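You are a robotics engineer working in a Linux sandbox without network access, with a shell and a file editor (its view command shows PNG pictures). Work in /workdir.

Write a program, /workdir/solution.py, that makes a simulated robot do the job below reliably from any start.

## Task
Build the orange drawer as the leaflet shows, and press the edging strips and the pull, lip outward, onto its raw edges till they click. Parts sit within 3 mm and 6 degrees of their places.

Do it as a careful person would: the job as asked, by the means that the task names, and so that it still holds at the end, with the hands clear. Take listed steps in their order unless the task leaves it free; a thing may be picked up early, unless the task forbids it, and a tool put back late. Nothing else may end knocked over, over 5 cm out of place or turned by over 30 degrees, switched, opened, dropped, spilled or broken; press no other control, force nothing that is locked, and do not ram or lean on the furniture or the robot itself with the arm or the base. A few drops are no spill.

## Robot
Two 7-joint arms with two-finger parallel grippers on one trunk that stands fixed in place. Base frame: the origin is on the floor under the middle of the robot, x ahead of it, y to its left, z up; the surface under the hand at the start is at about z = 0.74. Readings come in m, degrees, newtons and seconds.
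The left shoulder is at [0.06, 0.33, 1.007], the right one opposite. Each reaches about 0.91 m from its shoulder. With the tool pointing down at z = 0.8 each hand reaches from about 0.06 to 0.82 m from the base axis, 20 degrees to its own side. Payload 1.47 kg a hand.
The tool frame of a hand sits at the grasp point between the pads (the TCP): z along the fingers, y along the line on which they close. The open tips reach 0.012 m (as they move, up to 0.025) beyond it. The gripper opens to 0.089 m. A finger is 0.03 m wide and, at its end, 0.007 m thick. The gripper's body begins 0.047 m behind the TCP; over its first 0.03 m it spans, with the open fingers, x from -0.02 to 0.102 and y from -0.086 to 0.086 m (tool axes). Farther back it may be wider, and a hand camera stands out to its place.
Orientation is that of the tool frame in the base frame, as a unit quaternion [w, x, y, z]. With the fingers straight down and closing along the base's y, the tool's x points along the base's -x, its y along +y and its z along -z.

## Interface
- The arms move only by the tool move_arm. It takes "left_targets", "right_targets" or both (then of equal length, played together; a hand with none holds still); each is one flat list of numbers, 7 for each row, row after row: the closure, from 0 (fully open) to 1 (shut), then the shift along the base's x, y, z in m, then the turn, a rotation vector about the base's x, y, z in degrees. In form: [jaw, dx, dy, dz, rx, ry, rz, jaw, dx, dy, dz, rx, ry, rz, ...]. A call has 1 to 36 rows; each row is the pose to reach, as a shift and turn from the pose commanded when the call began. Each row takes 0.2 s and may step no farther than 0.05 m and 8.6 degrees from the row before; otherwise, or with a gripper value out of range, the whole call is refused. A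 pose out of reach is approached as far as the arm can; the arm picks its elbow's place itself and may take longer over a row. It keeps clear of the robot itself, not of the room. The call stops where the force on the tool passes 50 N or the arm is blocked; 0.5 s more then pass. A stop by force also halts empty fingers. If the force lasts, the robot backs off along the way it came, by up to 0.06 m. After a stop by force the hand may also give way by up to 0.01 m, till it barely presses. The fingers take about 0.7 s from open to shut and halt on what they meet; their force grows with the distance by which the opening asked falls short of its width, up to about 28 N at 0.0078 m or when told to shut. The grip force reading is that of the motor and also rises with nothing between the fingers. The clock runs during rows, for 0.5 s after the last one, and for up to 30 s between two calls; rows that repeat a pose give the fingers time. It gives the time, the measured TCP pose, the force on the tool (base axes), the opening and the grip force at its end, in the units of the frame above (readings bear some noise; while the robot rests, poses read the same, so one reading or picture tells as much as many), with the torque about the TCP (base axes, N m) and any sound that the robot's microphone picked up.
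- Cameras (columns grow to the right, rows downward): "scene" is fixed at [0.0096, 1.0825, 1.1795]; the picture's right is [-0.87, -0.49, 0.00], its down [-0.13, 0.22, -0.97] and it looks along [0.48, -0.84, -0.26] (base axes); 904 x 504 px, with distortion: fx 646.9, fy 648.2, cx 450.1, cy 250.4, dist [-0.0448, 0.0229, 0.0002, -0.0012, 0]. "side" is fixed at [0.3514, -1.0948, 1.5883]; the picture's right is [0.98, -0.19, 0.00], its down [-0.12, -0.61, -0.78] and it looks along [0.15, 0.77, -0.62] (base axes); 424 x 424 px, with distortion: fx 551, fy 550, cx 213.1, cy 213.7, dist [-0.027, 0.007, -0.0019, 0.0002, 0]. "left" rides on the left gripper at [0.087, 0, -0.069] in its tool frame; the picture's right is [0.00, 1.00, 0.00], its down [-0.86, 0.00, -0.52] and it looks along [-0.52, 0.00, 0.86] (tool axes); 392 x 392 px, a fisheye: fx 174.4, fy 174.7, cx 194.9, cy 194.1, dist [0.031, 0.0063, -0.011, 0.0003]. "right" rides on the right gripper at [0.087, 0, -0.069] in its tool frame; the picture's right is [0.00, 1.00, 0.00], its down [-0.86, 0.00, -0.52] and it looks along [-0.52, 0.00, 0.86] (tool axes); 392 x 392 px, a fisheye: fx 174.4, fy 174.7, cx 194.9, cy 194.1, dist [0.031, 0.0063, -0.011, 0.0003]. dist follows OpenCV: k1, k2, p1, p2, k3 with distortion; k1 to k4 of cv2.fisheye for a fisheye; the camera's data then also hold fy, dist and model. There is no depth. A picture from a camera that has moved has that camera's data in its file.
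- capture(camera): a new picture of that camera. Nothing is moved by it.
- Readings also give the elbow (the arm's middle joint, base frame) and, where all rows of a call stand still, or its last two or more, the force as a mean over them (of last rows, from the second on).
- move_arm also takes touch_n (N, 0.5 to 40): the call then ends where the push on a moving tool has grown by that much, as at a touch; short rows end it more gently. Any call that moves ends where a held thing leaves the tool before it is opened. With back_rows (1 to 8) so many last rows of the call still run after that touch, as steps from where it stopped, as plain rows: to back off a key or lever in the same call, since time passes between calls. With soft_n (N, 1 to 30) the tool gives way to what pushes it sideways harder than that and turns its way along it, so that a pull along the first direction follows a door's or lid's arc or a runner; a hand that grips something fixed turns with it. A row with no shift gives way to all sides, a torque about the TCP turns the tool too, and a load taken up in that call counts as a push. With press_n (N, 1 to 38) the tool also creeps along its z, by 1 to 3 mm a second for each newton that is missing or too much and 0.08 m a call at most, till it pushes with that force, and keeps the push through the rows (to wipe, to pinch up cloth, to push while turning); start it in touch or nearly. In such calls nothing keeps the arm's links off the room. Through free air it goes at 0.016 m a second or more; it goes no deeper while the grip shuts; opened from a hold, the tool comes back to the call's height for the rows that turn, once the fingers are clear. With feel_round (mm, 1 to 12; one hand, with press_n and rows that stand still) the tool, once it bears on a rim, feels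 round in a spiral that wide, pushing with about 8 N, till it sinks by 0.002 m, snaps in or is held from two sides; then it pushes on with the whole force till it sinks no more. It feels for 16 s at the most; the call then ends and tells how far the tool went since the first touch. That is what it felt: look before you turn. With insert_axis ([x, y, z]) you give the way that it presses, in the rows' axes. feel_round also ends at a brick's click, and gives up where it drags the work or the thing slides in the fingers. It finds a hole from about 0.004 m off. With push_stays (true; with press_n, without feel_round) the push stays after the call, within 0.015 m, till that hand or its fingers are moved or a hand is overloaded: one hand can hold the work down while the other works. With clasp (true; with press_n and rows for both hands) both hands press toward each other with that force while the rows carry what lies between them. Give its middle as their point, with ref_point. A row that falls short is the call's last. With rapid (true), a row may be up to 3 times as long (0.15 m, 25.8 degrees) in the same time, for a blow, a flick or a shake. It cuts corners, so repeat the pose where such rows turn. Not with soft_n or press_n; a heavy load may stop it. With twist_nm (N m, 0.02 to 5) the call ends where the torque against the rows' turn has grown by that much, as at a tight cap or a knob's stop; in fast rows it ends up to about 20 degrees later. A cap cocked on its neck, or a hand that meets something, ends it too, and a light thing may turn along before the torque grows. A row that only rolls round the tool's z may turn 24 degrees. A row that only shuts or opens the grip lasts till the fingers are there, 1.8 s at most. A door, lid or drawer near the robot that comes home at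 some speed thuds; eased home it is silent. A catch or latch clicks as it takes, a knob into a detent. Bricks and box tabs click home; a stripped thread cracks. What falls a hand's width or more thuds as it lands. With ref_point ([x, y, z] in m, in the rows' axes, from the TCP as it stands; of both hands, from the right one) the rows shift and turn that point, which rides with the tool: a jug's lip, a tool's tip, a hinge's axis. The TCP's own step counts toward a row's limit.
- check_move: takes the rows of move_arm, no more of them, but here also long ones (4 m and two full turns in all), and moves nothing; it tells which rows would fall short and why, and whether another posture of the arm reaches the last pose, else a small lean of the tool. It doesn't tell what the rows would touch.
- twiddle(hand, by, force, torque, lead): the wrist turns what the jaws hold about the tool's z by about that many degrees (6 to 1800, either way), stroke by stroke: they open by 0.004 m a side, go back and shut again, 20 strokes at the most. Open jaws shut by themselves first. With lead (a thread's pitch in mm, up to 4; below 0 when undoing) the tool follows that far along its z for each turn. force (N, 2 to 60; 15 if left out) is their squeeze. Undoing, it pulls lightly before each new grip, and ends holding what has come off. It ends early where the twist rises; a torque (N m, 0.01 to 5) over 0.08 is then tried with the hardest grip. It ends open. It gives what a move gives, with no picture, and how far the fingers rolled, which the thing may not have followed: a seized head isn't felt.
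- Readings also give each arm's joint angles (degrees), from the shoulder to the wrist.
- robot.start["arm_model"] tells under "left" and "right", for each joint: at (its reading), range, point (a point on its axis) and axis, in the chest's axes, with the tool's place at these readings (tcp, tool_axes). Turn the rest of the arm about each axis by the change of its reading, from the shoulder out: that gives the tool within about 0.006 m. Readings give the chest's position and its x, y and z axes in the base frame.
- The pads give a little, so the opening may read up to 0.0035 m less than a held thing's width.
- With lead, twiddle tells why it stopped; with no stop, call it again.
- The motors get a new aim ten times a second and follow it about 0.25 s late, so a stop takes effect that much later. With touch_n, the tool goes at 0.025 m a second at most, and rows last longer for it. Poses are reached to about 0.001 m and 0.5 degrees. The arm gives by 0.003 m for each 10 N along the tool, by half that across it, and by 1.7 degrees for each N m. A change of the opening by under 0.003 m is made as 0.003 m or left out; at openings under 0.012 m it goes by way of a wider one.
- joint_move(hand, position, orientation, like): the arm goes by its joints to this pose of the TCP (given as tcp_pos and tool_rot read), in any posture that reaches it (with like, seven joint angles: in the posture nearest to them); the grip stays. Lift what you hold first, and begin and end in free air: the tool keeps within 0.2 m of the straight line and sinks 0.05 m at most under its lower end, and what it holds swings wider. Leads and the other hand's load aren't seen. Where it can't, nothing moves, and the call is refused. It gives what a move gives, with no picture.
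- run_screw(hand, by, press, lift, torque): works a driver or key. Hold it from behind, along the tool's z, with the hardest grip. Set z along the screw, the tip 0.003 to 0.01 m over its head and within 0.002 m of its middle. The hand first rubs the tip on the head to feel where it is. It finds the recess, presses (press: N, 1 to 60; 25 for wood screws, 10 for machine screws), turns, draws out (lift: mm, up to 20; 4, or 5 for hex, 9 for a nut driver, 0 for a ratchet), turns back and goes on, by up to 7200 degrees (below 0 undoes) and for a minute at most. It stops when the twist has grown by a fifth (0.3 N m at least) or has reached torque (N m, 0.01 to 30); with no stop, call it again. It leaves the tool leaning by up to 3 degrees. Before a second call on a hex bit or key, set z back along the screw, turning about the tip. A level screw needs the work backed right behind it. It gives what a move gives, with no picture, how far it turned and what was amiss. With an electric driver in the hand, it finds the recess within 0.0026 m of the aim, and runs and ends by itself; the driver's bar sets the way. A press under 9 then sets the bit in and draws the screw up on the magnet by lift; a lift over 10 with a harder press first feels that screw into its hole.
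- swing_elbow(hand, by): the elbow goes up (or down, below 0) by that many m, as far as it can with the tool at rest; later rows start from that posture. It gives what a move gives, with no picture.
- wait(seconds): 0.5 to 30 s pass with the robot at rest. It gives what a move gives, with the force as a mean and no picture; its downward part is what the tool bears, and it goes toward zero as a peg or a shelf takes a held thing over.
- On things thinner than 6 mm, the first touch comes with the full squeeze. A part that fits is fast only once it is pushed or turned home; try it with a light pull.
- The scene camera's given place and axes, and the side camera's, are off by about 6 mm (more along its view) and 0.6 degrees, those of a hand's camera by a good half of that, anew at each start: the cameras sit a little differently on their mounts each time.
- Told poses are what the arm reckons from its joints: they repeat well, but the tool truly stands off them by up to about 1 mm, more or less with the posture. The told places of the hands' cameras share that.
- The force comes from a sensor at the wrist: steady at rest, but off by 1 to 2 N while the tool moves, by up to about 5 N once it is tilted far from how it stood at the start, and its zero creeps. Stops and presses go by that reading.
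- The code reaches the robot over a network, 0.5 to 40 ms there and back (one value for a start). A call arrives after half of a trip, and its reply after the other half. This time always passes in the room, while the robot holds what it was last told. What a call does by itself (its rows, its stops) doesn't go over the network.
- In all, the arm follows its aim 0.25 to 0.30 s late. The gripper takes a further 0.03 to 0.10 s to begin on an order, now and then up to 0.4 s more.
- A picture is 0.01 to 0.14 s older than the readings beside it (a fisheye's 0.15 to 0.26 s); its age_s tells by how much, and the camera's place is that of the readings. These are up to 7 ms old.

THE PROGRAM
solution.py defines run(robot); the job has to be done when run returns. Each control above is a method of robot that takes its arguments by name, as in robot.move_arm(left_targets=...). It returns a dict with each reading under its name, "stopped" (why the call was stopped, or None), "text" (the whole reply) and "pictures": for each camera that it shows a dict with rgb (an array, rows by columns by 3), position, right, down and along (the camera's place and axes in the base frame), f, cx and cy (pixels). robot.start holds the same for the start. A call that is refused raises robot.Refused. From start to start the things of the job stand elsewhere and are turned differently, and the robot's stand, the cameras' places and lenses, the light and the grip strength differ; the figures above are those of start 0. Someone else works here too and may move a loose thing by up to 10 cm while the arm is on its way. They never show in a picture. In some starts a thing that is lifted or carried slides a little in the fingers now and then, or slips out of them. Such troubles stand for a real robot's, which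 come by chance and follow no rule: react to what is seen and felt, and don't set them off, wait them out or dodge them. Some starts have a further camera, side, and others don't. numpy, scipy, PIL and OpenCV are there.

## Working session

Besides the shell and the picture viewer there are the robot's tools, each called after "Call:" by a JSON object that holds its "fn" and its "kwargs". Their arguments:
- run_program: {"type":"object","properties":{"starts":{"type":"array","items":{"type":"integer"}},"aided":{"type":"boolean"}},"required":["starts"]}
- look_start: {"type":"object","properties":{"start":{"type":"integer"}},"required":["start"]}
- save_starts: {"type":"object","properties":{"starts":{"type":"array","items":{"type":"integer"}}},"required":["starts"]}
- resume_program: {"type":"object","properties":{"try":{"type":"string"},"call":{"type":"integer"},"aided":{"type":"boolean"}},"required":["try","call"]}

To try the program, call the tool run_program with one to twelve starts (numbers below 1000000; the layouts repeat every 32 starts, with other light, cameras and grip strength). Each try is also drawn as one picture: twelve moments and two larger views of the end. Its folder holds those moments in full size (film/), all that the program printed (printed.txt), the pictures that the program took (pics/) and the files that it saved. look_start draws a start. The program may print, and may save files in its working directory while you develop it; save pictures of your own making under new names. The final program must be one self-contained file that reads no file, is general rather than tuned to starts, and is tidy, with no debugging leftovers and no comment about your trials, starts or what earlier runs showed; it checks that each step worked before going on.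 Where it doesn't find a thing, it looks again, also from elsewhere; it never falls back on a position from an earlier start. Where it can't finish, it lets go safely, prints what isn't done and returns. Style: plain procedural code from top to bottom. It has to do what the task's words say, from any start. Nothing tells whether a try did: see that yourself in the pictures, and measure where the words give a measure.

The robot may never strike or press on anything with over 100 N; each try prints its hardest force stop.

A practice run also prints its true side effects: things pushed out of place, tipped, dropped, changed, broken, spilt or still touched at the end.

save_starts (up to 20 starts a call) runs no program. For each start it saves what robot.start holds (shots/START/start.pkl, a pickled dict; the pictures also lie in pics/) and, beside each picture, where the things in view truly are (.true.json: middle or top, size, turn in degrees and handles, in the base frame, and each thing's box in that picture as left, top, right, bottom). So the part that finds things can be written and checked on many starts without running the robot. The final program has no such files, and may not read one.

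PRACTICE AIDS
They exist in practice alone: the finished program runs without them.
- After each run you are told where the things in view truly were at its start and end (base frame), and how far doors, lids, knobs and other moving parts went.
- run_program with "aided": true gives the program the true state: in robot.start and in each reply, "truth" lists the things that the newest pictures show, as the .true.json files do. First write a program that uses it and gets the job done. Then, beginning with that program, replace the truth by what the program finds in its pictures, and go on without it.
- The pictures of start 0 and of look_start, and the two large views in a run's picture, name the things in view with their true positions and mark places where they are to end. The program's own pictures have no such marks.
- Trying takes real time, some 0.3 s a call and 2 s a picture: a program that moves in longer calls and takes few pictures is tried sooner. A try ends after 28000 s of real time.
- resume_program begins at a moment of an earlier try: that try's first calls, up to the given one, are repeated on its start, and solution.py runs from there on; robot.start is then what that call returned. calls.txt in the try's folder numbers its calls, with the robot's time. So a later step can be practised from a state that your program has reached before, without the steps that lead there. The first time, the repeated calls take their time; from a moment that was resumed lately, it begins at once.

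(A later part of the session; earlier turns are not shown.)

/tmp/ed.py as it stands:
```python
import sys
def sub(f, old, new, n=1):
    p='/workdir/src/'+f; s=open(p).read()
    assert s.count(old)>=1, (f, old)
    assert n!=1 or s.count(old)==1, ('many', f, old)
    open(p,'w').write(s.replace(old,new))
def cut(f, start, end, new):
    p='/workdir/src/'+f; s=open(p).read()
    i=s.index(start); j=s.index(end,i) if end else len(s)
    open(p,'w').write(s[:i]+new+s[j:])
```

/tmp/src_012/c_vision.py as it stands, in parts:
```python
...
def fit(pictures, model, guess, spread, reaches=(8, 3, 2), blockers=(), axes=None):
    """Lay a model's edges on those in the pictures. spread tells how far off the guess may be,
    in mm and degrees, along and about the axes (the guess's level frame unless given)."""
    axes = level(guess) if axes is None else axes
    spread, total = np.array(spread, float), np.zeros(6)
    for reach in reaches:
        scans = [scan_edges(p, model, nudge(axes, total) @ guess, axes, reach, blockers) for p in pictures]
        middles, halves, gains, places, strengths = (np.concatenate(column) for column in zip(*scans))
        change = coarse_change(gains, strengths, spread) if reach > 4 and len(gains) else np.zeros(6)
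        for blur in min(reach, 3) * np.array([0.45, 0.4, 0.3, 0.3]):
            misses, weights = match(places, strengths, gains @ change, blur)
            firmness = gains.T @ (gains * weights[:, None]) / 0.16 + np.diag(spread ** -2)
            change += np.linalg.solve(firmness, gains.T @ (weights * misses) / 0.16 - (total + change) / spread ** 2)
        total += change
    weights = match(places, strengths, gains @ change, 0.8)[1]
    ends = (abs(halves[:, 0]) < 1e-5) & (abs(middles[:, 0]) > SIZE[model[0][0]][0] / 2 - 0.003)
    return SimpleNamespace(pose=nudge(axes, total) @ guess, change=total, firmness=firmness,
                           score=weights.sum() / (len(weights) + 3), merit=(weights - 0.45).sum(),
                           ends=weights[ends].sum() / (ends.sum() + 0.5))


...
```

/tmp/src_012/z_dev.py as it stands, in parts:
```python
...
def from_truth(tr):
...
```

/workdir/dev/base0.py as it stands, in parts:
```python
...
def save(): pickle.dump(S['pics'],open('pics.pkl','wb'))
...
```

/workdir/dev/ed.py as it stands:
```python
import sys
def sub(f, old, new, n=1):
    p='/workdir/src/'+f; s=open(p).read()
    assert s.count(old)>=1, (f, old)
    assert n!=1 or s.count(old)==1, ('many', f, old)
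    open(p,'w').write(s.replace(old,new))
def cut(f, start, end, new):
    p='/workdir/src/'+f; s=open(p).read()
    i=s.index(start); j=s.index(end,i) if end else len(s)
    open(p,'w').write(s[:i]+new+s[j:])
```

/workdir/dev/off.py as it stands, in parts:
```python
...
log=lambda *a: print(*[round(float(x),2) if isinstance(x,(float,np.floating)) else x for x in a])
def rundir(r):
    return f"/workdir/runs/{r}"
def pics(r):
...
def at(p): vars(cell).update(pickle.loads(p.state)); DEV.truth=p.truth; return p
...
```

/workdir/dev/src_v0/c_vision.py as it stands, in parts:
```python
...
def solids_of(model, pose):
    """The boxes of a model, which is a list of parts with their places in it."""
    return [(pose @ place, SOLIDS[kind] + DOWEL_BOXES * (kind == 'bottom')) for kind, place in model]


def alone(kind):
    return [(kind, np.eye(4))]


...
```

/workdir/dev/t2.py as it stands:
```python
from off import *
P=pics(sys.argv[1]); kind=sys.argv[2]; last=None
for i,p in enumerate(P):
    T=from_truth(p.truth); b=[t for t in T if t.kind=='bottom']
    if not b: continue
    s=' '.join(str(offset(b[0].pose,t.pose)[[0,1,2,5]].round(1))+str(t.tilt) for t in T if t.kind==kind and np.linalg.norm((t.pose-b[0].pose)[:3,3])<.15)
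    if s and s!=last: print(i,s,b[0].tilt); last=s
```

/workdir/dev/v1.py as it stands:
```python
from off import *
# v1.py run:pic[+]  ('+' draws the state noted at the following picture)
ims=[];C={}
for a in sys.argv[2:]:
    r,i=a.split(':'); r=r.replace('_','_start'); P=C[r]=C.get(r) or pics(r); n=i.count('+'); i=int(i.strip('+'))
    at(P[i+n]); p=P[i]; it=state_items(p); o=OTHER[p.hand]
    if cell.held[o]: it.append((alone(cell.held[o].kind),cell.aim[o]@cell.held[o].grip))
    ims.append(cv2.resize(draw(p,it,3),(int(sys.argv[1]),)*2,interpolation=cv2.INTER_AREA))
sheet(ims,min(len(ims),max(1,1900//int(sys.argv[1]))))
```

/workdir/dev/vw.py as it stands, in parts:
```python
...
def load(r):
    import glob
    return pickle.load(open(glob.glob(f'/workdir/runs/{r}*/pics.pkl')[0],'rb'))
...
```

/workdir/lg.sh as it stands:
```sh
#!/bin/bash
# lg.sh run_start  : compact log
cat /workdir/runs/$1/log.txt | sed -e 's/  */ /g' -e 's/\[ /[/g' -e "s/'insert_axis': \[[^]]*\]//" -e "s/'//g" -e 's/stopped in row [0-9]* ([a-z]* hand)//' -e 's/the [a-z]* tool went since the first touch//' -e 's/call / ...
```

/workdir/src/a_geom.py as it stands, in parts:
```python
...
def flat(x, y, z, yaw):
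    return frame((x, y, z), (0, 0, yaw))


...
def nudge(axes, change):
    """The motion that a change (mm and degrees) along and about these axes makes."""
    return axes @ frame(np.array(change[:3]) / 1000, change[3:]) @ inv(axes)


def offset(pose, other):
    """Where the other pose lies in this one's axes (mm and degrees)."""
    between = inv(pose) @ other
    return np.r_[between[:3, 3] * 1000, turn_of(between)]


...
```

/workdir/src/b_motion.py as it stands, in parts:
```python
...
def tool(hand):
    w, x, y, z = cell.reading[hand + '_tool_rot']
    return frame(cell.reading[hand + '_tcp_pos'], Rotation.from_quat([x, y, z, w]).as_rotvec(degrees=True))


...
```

```bash
cd /workdir && cat > solution.py <<'E'
import numpy as np
def run(robot):
    def show(tag, r, hand='right'):
        t = robot.capture(camera='scene')['truth']
        d = [(x['centre'], x['yaw']) for x in t if x['name']=='drawer bottom']
        print(tag, r['time_s'], r[hand+'_tcp_pos'], r[hand+'_force'], d)
        return r
    r = show('start', robot.start)
    p = np.array(r['right_tcp_pos'])[:2] - [0.06, -0.33]
    way = np.r_[-0.33 * p / np.linalg.norm(p), -1]
    show('press', robot.move_arm(right_targets=[1,0,0,0,0,0,0]*6, press_n=28, insert_axis=way.tolist()))
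    for i in range(7):
        show('up', robot.move_arm(right_targets=[1,*(-0.002*way).tolist(),0,0,0]*2))
E
```

```text
(no output)
```

Call:
{"fn": "resume_program", "kwargs": {"try": "014_start32", "call": 62, "aided": true}}

```text
start 32: the program ran to its end; ended at 125 s after 17 calls; force stops 0; side effects: dr bottom is still touched; picture: runs/016_start32/film.png
truly, at the start (base frame, m): drawer bottom middle [0.646, -0.079, 0.753], turned 9.0 degrees; orange drawer front middle [0.793, 0.227, 0.769], turned -87.0 degrees; long drawer back middle [0.735, 0.193, 0.765], turned -91.0 degrees; slotted drawer side middle [0.493, 0.071, 0.765], turned -5.0 degrees; slotted drawer side middle [0.515, 0.265, 0.771], turned -90.0 degrees; long divider middle [0.699, -0.315, 0.765], turned -90.0 degrees; long divider middle [0.738, -0.315, 0.765], turned -90.0 degrees; short divider middle [0.582, -0.315, 0.765], turned -90.0 degrees; short divider middle [0.621, -0.315, 0.765], turned -90.0 degrees; short divider middle [0.66, -0.315, 0.765], turned -90.0 degrees; short edging strip middle [0.437, -0.383, 0.746], turned 114.0 degrees; short edging strip middle [0.504, -0.315, 0.761], turned -90.0 degrees; long edging strip middle [0.543, -0.315, 0.761], turned -90.0 degrees; edge pull strip middle [0.459, 0.265, 0.761], turned -90.0 degrees
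truly, at the end (base frame, m): drawer bottom middle [0.579, -0.072, 0.753], turned 8.0 degrees; orange drawer front middle [0.793, 0.227, 0.769], turned -87.0 degrees; long drawer back middle [0.735, 0.193, 0.765], turned -91.0 degrees; slotted drawer side middle [0.493, 0.071, 0.765], turned -5.0 degrees; slotted drawer side middle [0.515, 0.265, 0.771], turned -90.0 degrees; long divider middle [0.699, -0.315, 0.765], turned -90.0 degrees; long divider middle [0.738, -0.315, 0.765], turned -90.0 degrees; short divider middle [0.582, -0.315, 0.765], turned -90.0 degrees; short divider middle [0.621, -0.315, 0.765], turned -90.0 degrees; short divider middle [0.66, -0.315, 0.765], turned -90.0 degrees; short edging strip middle [0.437, -0.383, 0.746], turned 114.0 degrees; short edging strip middle [0.504, -0.315, 0.761], turned -90.0 degrees; long edging strip middle [0.543, -0.315, 0.761], turned -90.0 degrees; edge pull strip middle [0.459, 0.265, 0.761], turned -90.0 degrees; leaflet middle [0.947, 0.031, 0.873], turned -83.0 degrees
start 116.2 [0.6461, -0.0796, 0.7803] [0.0, -0.3, 0.5] [([0.579, -0.072, 0.753], 8.0)]
press 118.0 [0.6458, -0.0797, 0.7803] [-0.6, 1.0, 29.0] [([0.579, -0.072, 0.753], 8.0)]
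up 119.1 [0.6458, -0.0797, 0.7803] [-0.7, 0.6, 26.6] [([0.579, -0.072, 0.753], 8.0)]
up 120.1 [0.6458, -0.0797, 0.7803] [0.5, 0.9, 23.5] [([0.579, -0.072, 0.753], 8.0)]
up 121.1 [0.6459, -0.0797, 0.7803] [0.6, 0.5, 20.9] [([0.579, -0.072, 0.753], 8.0)]
up 122.1 [0.6459, -0.0797, 0.7803] [0.4, 0.1, 18.7] [([0.579, -0.072, 0.753], 8.0)]
up 123.1 [0.6459, -0.0797, 0.7803] [1.8, 0.2, 15.5] [([0.579, -0.072, 0.753], 8.0)]
up 124.1 [0.6459, -0.0796, 0.7803] [1.4, -0.3, 12.9] [([0.579, -0.072, 0.753], 8.0)]
up 125.1 [0.646, -0.0796, 0.7803] [-0.3, -0.1, 11.2] [([0.579, -0.072, 0.753], 8.0)]
```

```bash
cd /workdir && ./lg.sh 014_start22 | grep -v -E "stage|press_n|PRESSED" | grep -E -A4 "(examined|pick right|put down) long strip" | cut -c1-135 | head -44; ./lg.sh 014_start60 | grep -B3 -A2 TROUBLE | cut -c1-150
```

```text
[72 p31] examined long strip 0.6 0.67 roll -2.06 margin 26
[74 p32] pick right long strip 0.77 0.78 [0.75 0.82 0.32 0. 0.1 -0.09] roll 0 along 0 cost 1.69
[75 p32] right {touch_n: 8} [448.1 -7.7 790.7] [-0.2, -0.1, 0.0] [0.01, -0.03, 0.01] 31.7 
[76 p32] right {touch_n: 6} [448.4 -7.5 777.8] [-0.3, 0.1, 1.4] [0.01, 0.02, 0.01] 32.0 : TOUCH
[78 p32] TROUBLE the fingers did not get round the long strip
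[84 p35] drawer [628.04 109.28 757.86 0.11 -0.24 -78.93] [0.21 0.23 0.64 0.65 0.65 0.22 0.22 0.22 0.29 0.22 0.64 0.65]
--
[409 p84] examined long strip 0.78 0.75 roll -38.05 margin 30
[420 p89] examined long strip 0.76 0.71 roll -40.63 margin 23
[422 p90] pick right long strip 0.74 0.8 [-1.23 -1.79 -0.24 0.03 -0.03 -0.52] roll 40.63 along -75.0 cost 14.9
[423 p90] right {touch_n: 8} [423. -4.4 838.6] [0.0, -0.8, 3.5] [-0.05, -0.01, -0.03] 32.3 : TOUCH
[425 p90] TROUBLE the fingers did not get round the long strip
[431 p93] drawer [491.82 115.63 756.89 0.17 -0.35 -73.06] [0.26 0.39 0.74 0.74 0.74 0.38 0.3 0.18 0.19 0.19 0.18 0.18]
[442 p98] found long strip -21/76/68(399,66,752 r-39 m18) -2/28/22(445,110,830 r-2 m5) -2/18/3(507,-202,828 r-0 m0) -1/47/0(191,-33,766
[452 p103] examined long strip 0.8 0.77 roll -37.97 margin 26
[463 p108] examined long strip 0.73 0.73 roll -38.58 margin 15
[465 p109] pick right long strip 0.64 0.57 [-0.7 -0.44 -0.3 -0.01 -0.05 0.11] roll 38.58 along 75.0 cost 17.92
[466 p109] right {touch_n: 8} [382.6 139.7 837.9] [-1.1, 0.0, 1.9] [-0.04, 0.01, -0.03] 32.7 : TOUCH
[468 p109] TROUBLE the fingers did not get round the long strip
[474 p112] drawer [492.41 115.25 755.03 -0.46 -0.85 -73.06] [0.27 0.38 0.65 0.64 0.64 0.38 0.3 0.18 0.19 0.19 0.18 0.19]
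[485 p117] found long strip -21/77/69(399,66,751 r-39 m21) -2/24/3(481,-185,824 r48 m0) -2/32/9(449,-171,828 r41 m8) -1/16/2(511,-203,8
[495 p122] examined long strip 0.63 0.4 roll 123.77 margin 1
[505 p127] examined long strip 0.8 0.82 roll -37.94 margin 25
[516 p132] examined long strip 0.81 0.79 roll -36.95 margin 26
[519 p133] pick right long strip 0.71 0.8 [-1.9 2.08 -0.52 -0.01 0. 0.19] roll -36.95 along 35.0 cost 18.84
[520 p133] right {touch_n: 8} [411.7 34.6 839. ] [-0.5, 0.0, 2.3] [-0.08, 0.04, -0.03] 25.1 : TOUCH
[522 p133] TROUBLE the fingers did not get round the long strip
[528 p136] drawer [492.3 115.09 756.04 -0.14 -0.43 -73.04] [0.28 0.39 0.73 0.73 0.73 0.39 0.31 0.2 0.18 0.18 0.23 0.22]
[539 p141] found long strip -22/76/66(399,65,752 r-39 m21) -1/22/2(480,-184,832 r-1 m2) -1/18/3(506,-201,828 r-1 m0) -1/33/7(449,-173,8
[549 p146] examined long strip 0.67 0.19 roll 114.3 margin 13
[559 p151] examined long strip 0.81 0.79 roll -38.23 margin 31
[570 p156] examined long strip 0.79 0.72 roll -38.14 margin 23
[572 p157] pick right long strip 0.69 0.83 [-0.02 0.45 -0.18 0.01 -0.01 0. ] roll 38.14 along -18.0 cost 18.68
[573 p157] right {touch_n: 8} [407.1 51.6 839.4] [-0.5, -0.7, 2.3] [0.0, 0.06, 0.0] 24.4 : TOUCH
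[575 p157] TROUBLE the fingers did not get round the long strip
[581 p160] drawer [492.49 114.88 755.78 -0.29 -0.52 -73.13] [0.28 0.38 0.7 0.7 0.7 0.39 0.31 0.19 0.18 0.19 0.19 0.19]
[592 p165] found long strip -20/75/60(399,66,753 r-39 m14) -2/15/2(511,-202,816 r-0 m5) -1/34/2(420,-193,828 r-44 m1) -1/28/21(445,110,
[602 p170] examined long strip 0.7 0.0 roll 175.28 margin 10
[612 p175] examined long strip 0.8 0.77 roll -38.11 margin 29
[623 p180] examined long strip 0.8 0.75 roll -38.57 margin 29
[625 p181] pick right long strip 0.7 0.8 [-0.8 -0.88 -0.47 -0.01 -0.12 -0.22] roll 38.57 along 35.0 cost 19.29
[626 p181] right {touch_n: 8} [393.2 101.6 838.4] [-0.1, -1.1, 3.2] [-0.06, 0.02, -0.04] 33.3 : TOUCH
[628 p181] TROUBLE the fingers did not get round the long strip
[634 p184] drawer [492.51 114.98 755.92 -0.04 -0.69 -73.04] [0.3 0.39 0.69 0.69 0.69 0.39 0.3 0.17 0.17 0.18 0.2 0.19]
[198 p46] gripped 5.9 of 6.0 [-0.8 0.2 0. ] [-0.05, 0.0, -0.02]
[201 p47] held 0.81 0.62 [-0.21 0.11 0.04 0. -0.39 0.03]
[201 p47] drawer 0.46 [4.38 5.81 -1.49 -1.15]
[201 p47] TROUBLE the drawer is no longer where it was seen
[201 p47] put down long divider [560. -440. 740. 0. 0. 0.]
[203 p47] right {touch_n: 4} [560.6 -439.8 793.7] [-0.1, -0.4, -0.1] [0.04, 0.0, 0.0] 5.9 
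--
[261 p60] right {touch_n: 6} [787.1 -266.5 791.5] [0.2, -0.1, 0.2] [0.0, 0.04, 0.0] 22.9 
[262 p60] gripped 5.9 of 6.0 [-3.3 -0.8 0.6] [0.05, 0.17, 0.05]
[264 p60] right {} [695. -267.2 884.8] [0.2, -0.3, 0.6] [0.01, 0.04, 0.01] 0.0 : the held thing left the tool; the commanded pose is now the measured 
[264 p60] TROUBLE the long divider slipped out of the fingers
[270 p63] drawer [550.21 9.39 756.14 -0.71 -0.06 91.25] [0.32 0.45 0.79 0.79 0.79 0.45 0.32 0.18 0.17 0.15 0.25 0.25]
[280 p68] found long divider -57/87/71(746,-271,762 r-91 m56) -44/86/73(746,-271,762 r-91 m57) -40/64/29(533,-10,821 r2 m9) -33/31/13(679,-524,805 r7 
```

```bash
cd /workdir && ./lg.sh 014_start42 | grep -B5 -A3 -m1 TROUBLE | cut -c1-135; echo ...; ./lg.sh 014_start42 | sed -n '/examined pull/,$p' | grep -v -E "inspect|touch_n: 8|press_n" | cut -c1-125 | head -60
```

```text
[392 p74] PRESSED long strip [1.2 1.22 0.6 ] True
[402 p79] examined short strip 0.86 0.86 roll -1.16 margin 49
[404 p80] pick right short strip 0.73 0.84 [-0.17 -0.93 -0.16 0. -0.06 0.57] roll 0 along 0 cost -0.85
[405 p80] right {touch_n: 8} [469.7 -125.1 791.7] [-0.7, -0.1, -0.7] [0.02, -0.11, 0.0] 23.6 
[406 p80] right {touch_n: 6} [469.7 -124.6 777.3] [-0.9, 0.1, -0.1] [-0.03, -0.12, 0.0] 23.6 : TOUCH
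[408 p80] TROUBLE the fingers did not get round the short strip
[414 p83] drawer [512.55 104.5 755.28 0.11 -0.24 -89.25] [0.33 0.41 0.83 0.83 0.83 0.41 0.32 0.18 0.17 0.18 0.26 0.25]
[424 p88] found short strip -41/69/69(514,-166,767 r-10 m21) -40/80/75(469,-125,755 r-1 m19) -23/56/48(583,64,820 r-82 m2) -21/47/20(41
[434 p93] examined short strip 0.85 0.81 roll -1.75 margin 49
...
[527 p116] examined pull 0.73 0.62 roll -0.44 margin 49
[530 p117] pick left pull 0.42 0.48 [0.44 -0.73 0.38 -0. 0.23 0.12] roll 0 along 11.2 cost -0.72
[532 p117] left {touch_n: 6} [509. 404.1 787.7] [-0.4, -0.5, -0.1] [0.06, -0.08, 0.01] 46.0 
[533 p117] gripped 31.2 of 30.3 [-0.4 -0.4 0.1] [0.06, -0.07, 0.0]
[536 p118] held 0.39 0.76 [-0.62 -0.21 -0.71 0. 0.36 0.36]
[536 p118] TROUBLE the pull does not sit in the fingers as it should
[536 p118] put down pull [580. 560. 740. 0. 0. 0.]
[538 p118] left {touch_n: 4} [591.2 561.6 781.4] [-0.6, -0.3, -1.1] [0.04, -0.11, 0.01] 30.8 
[539 p118] left {touch_n: 2.5} [591.4 561.8 773.8] [-0.5, -0.6, -0.1] [0.1, -0.19, 0.02] 30.8 : TOUCH
[549 p121] drawer [512.87 104.21 754.69 0.28 -0.53 -89.23] [0.32 0.4 0.79 0.79 0.79 0.39 0.3 0.28 0.27 0.28 0.18 0.2 ]
[560 p126] examined pull 0.68 0.55 roll 23.6 margin 41
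[562 p127] pick left pull 0.7 0.64 [-0.62 0.18 0.27 -0.01 0.02 -0.08] roll 0 along 11.2 cost 0.75
[564 p127] left {touch_n: 6} [591.7 549.8 774.1] [-0.8, -0.2, -0.1] [-0.01, -0.15, -0.07] 38.8 
[565 p127] gripped 0.0 of 30.3 [-0.6 -0.2 0. ] [0.0, -0.12, -0.05]
[567 p127] TROUBLE the fingers did not get round the pull
[574 p130] drawer [511.68 104.65 755.25 -0.47 0.04 -89.23] [0.31 0.36 0.84 0.84 0.84 0.39 0.32 0.28 0.28 0.28 0.18 0.19]
[585 p135] found pull -22/60/79(581,602,752 r-35 m41) -10/26/15(581,621,819 r-28 m5) -3/3/11(384,726,758 r-1 m3) -3/3/4(436,7
[595 p140] examined pull 0.62 0.75 roll -35.15 margin 48
[605 p145] examined pull 0.61 0.61 roll -34.93 margin 44
[607 p146] pick left pull 0.58 0.66 [-0.81 0.72 -0.56 0. -0.03 0.23] roll 34.93 along -75.0 cost -0.94
[609 p146] left {touch_n: 6} [506.6 598.1 765.8] [-0.5, -0.7, 0.1] [0.08, -0.09, 0.01] 33.2 
[610 p146] gripped 19.6 of 17.86 [-0.9 -0.7 0.3] [0.06, -0.09, 0.0]
[611 p146] hand over left pull [34.93 0. -75. 12.32] to 180 75.0
[615 p148] held 0.7 0.65 [-0.81 0.17 1.55 -3.15 -0.02 -0.35]
[616 p148] right {touch_n: 4} [695.9 -43.4 964.7] [-0.5, -0.4, -1.3] [0.24, -0.05, -0.04] 40.4 
[618 p150] held 0.67 0.74 [0.57 0.03 -0.32 0.07 -0.32 -0.03]
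[619 p150] right {touch_n: 4} [696.1 -18.1 953.2] [-0.7, -0.2, -1.2] [0.21, -0.06, -0.07] 40.4 
[620 p150] gripped 18.0 of 16.2 [-1. 0.2 -0.3] [0.34, -0.06, -0.12]
[623 p150] hand over right pull [180. 0. 75. -2.] to 0 11.2
[627 p152] held 0.68 0.62 [-0.79 0.23 -4.43 3.47 1.33 -0.07]
[628 p152] left {touch_n: 4} [633.2 40.1 958.6] [-0.4, -1.8, -0.6] [0.0, 0.02, 0.15] 54.5 
[630 p154] held 0.65 0.52 [-0.21 0.19 0.27 -1.11 -0.21 -0.11]
[631 p154] left {touch_n: 4} [632.2 22.4 956.6] [-0.1, -1.9, 0.2] [0.1, 0.03, 0.12] 54.5 
[632 p154] gripped 30.8 of 30.3 [-0.4 -2. 0.3] [0.03, 0.03, 0.16]
[637 p155] held 0.32 0.74 [0.62 -0.43 -0.04 -0. -0.05 0.43]
[637 p155] TROUBLE the pull does not sit in the fingers as it should
[637 p155] put down pull [580. 560. 740. 0. 0. 0.]
[639 p155] left {touch_n: 4} [591.7 561.6 781.5] [-0.7, -0.5, 0.3] [0.05, -0.12, 0.01] 30.8 
[640 p155] left {touch_n: 2.5} [592.1 561.6 770.9] [-1.1, -0.7, -0.1] [0.07, -0.19, 0.02] 30.8 : TOUCH
[650 p158] drawer [512.37 104.13 754.68 -0.42 -0.12 -89.25] [0.33 0.4 0.84 0.84 0.84 0.4 0.3 0.27 0.28 0.29 0.18 0.18]
[661 p163] examined pull 0.69 0.61 roll 16.79 margin 46
[663 p164] pick left pull 0.69 0.78 [-0.15 0.42 -0.1 -0. -0.18 -0.14] roll 0 along 29.2 cost 0.18
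[665 p164] left {touch_n: 6} [608.4 553.4 773. ] [-0.8, -0.4, 0.3] [0.01, -0.14, -0.05] 46.0 
[666 p164] gripped 30.8 of 30.3 [-0.1 1. 2.3] [0.12, -0.07, -0.07]
[669 p165] held 0.37 0.69 [0.3 0.3 0.21 0. 0.01 -0.76]
[669 p165] TROUBLE the pull does not sit in the fingers as it should
[669 p165] put down pull [580. 560. 740. 0. 0. 0.]
[671 p165] left {touch_n: 4} [609.9 561.5 786.6] [-0.5, -0.8, -0.1] [0.08, -0.09, 0.01] 0.0 : the held thing left the tool; t
[671 p165] TROUBLE the pull slipped out of the fingers
[678 p168] drawer [512.17 104.71 755.19 -0.34 -0.08 -89.27] [0.31 0.38 0.83 0.83 0.83 0.38 0.31 0.28 0.27 0.27 0.19 0.2 ]
[689 p173] found pull -23/67/74(583,590,751 r-35 m22) -5/26/18(582,615,825 r27 m1) -4/3/13(421,772,763 r-45 m2) -3/5/6(578,76
[699 p178] examined pull 0.67 0.76 roll -35.54 margin 47
[709 p183] examined pull 0.58 0.76 roll -33.88 margin 37
[711 p184] pick left pull 0.64 0.57 [0.87 -0.34 -0.31 -0.02 0.01 -0.17] roll 33.88 along 75.0 cost -0.81
[713 p184] left {touch_n: 6} [656.8 586.5 766.3] [-0.5, -0.7, 0.5] [0.08, -0.07, 0.01] 33.5 
[714 p184] gripped 19.6 of 17.91 [-0.2 -0.5 1.3] [0.06, -0.12, 0.0]
[715 p184] hand over left pull [33.88 0. 75. 10.6 ] to 180 -75.0
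[719 p186] held 0.7 0.32 [-5.08 1.19 4.49 -7.54 -0.41 0.36]
[720 p186] right {touch_n: 4} [540.4 -45.3 968.3] [-0.7, 0.2, -1.7] [0.25, -0.08, -0.07] 40.4 
[722 p188] held 0.64 0.45 [2.58 -0.25 -1. 0.97 -0.13 0.16]
```

```bash
cd /workdir/dev && export OMP_NUM_THREADS=1 && python3 v1.py 620 014_22:32 014_22:33 014_42:80 014_42:117 014_42:118 014_22:90 && cd .. && cat runs/014_*/log.txt | grep PRESSED | sed -e 's/.*PRESSED //' -e 's/[][]//g' | awk '{k=$1; if ($2 ~ /^[a-z]/) {k=k" "$2; s=3} else s=2; for(i=s;i<NF;i++){n[k]++; t[k]+=$i; if(!(k in mn)||$i<mn[k])mn[k]=$i; if(!(k in mx)||$i>mx[k])mx[k]=$i}} END{for(k in n) print k,n[k],t[k]/n[k],mn[k],mx[k]}'; cd dev; python3 t2.py 014_start22 "long strip" | head -12
```

```text
pull 24 -0.0566667 -0.73 0.73
side 44 -0.725682 -6.73 0.4
front 18 -0.218333 -0.72 0.51
short divider 54 -0.241296 -0.93 1.07
back 24 -0.62 -1.24 -0.18
short strip 48 -0.00541667 -1.14 1.4
long strip 24 -0.0795833 -0.55 1.22
long divider 36 -0.306944 -0.84 0.92
36 [  16.  -100.3   -2.5  176. ]39 0
42 [  14.5 -101.9   -2.5  176. ]39 0
43 [ 14.5 -99.6  -2.5 176. ]39 0
46 [  15.2 -100.8   -2.5  176. ]39 0
47 [ 15.5 -99.9  -2.5 176. ]39 0
50 [ 14.5 -99.6  -2.5 176. ]39 0
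51 [ 20.  -97.3  -2.5 178. ]39 0
54 [ 20.2 -98.2  -2.5 178. ]39 0
```

View /workdir/v/a.png

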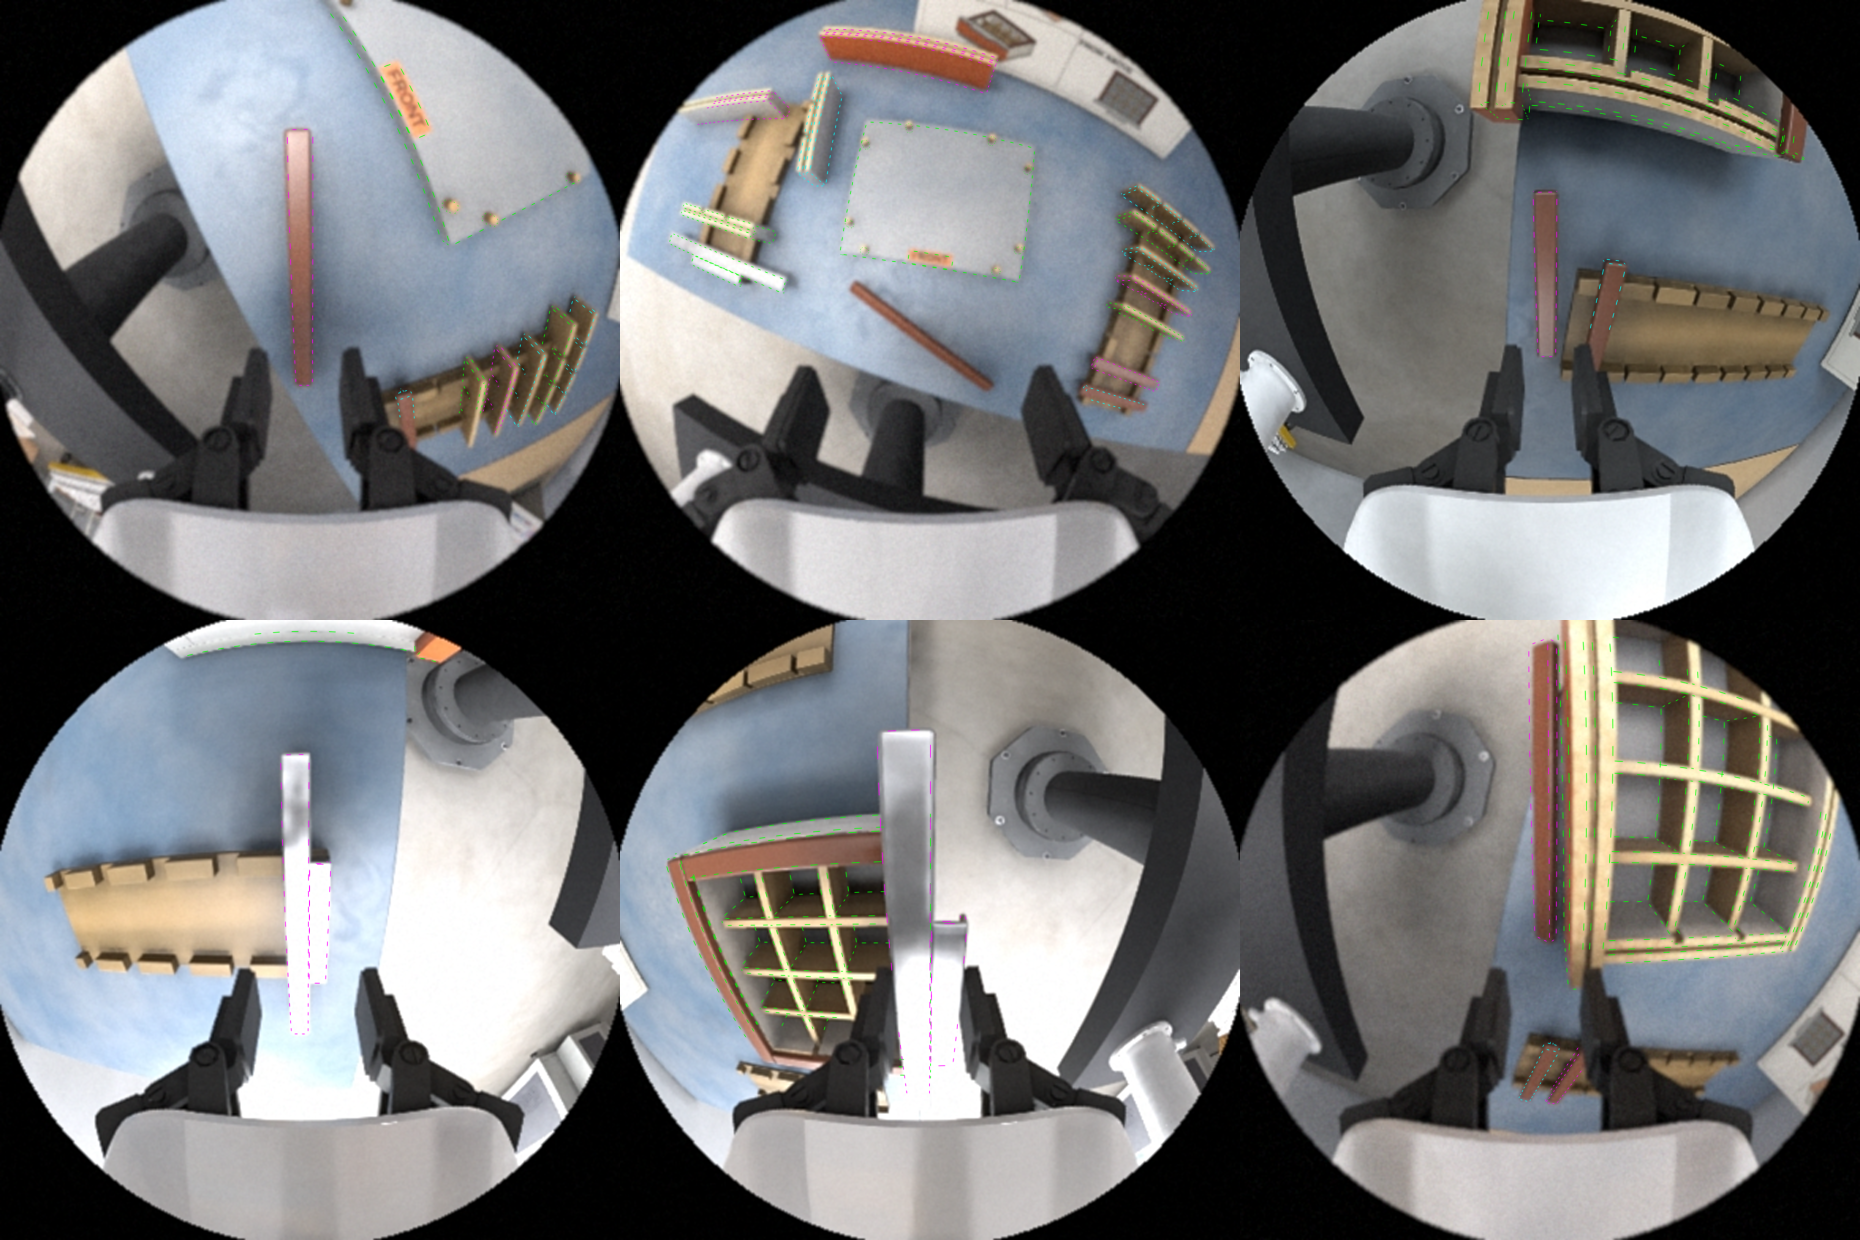

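```bash
cd /workdir/dev && export OMP_NUM_THREADS=1 && python3 - <<'E'
from ed import *
sub('c_vision.py', """    return SimpleNamespace(pose=nudge(axes, total) @ guess, change=total, firmness=firmness,
                           score=weights.sum() / (len(weights) + 3), merit=(weights - 0.45).sum(),
""", """    lengthwise, crosswise = (abs(halves[:, :2]) > 1e-5).T
    return SimpleNamespace(pose=nudge(axes, total) @ guess, change=total, firmness=firmness,
                           score=weights.sum() / (len(weights) + 3), merit=(weights - 0.45).sum(),
                           weakest=min(weights[way].sum() / (way.sum() + 1) for way in (lengthwise, crosswise)),
""")
E
cat > d1.py <<'E'
from off import *
rng=np.random.default_rng(0); rows=[]
for r in sys.argv[1:]:
    P=pics('014_start'+r); L=open(rundir('014_start'+r)+'/log.txt').read()
    import re
    idx=sorted({int(m) for m in re.findall(r'p(\d+)\]  drawer',L)})
    for i in idx:
        p=at(P[i]); T=[t for t in from_truth(p.truth) if t.kind=='bottom']
        if not T: continue
        T=T[0].pose; part=cell.held[p.hand]
        B=solids_of(alone(part.kind),p.tool@part.grip) if part else solids_of([cell.to_do[0]],T)
        f=lambda g: fit([p],cell.built,g,(2,2,.7,.05,.05,.8),(10,3,2),B)
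        good=f(T); t=time.time()
        wrong=[f(T@flat(*d,0,0)) for d in [(0.012,0),(-0.012,0),(0,0.012),(0,-0.012),(0.046,0),(-0.046,0),(0,0.046),(0,-0.046)]]
        t=(time.time()-t)/8
        wrong=[w for w in wrong if np.linalg.norm(offset(good.pose,w.pose)[:2])>3]
        w=max(wrong,key=lambda w:w.weakest)
        rows.append((int(r),i,len(cell.built),bool(part),good.score,good.weakest,np.linalg.norm(good.change[:2]),max(w.score for w in wrong),w.weakest,np.linalg.norm(offset(good.pose,w.pose)[:2]),t))
A=np.array(rows); np.save('/tmp/d1_%s.npy'%sys.argv[1],A)
E
(python3 d1.py 39 42 60 20 & python3 d1.py 21 29 30 22; wait); python3 - <<'E'
import numpy as np
np.set_printoptions(precision=2,suppress=True,linewidth=200)
A=np.r_[np.load('/tmp/d1_39.npy'),np.load('/tmp/d1_21.npy')]
print(len(A)); 
for q in (0,1,5,50,95,99,100): print(q,np.percentile(A[:,4:],q,axis=0))
print(A[np.argsort(A[:,5])[:6]]); print(A[np.argsort(-A[:,8])[:6]])
E
```

```text
305
0 [0.68 0.61 0.05 0.31 0.19 3.92 0.01]
1 [0.69 0.68 0.09 0.36 0.27 4.33 0.01]
5 [0.74 0.73 0.24 0.41 0.31 5.88 0.01]
50 [0.85 0.85 0.84 0.62 0.47 7.83 0.02]
95 [ 0.91  0.91  1.77  0.73  0.54 46.35  0.03]
99 [ 0.93  0.93  2.23  0.76  0.58 46.81  0.03]
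100 [ 0.94  0.94  2.58  0.77  0.6  47.06  0.03]
[[ 21.    42.     3.     1.     0.69   0.61   1.31   0.49   0.36  11.76   0.01]
 [ 21.    43.     3.     0.     0.72   0.65   1.22   0.56   0.43   3.92   0.01]
 [ 22.    48.     3.     1.     0.68   0.68   0.39   0.52   0.45   9.84   0.01]
 [ 29.    37.     3.     1.     0.83   0.68   1.28   0.69   0.47   9.27   0.01]
 [ 21.   101.    13.     1.     0.68   0.69   0.73   0.49   0.38  46.79   0.03]
 [ 22.    72.     9.     1.     0.72   0.7    1.56   0.55   0.47   6.28   0.03]]
[[60.   45.    4.    0.    0.93  0.93  0.21  0.7   0.6   6.34  0.01]
 [60.   44.    4.    1.    0.91  0.91  0.78  0.71  0.59  6.74  0.01]
 [42.   47.    5.    1.    0.87  0.81  1.54  0.75  0.58  6.22  0.02]
 [39.   42.    4.    0.    0.93  0.94  0.31  0.69  0.58  4.32  0.01]
 [30.   95.    4.    1.    0.91  0.91  0.93  0.69  0.57  6.37  0.01]
 [39.   41.    4.    1.    0.92  0.93  0.69  0.68  0.57  8.69  0.01]]
```

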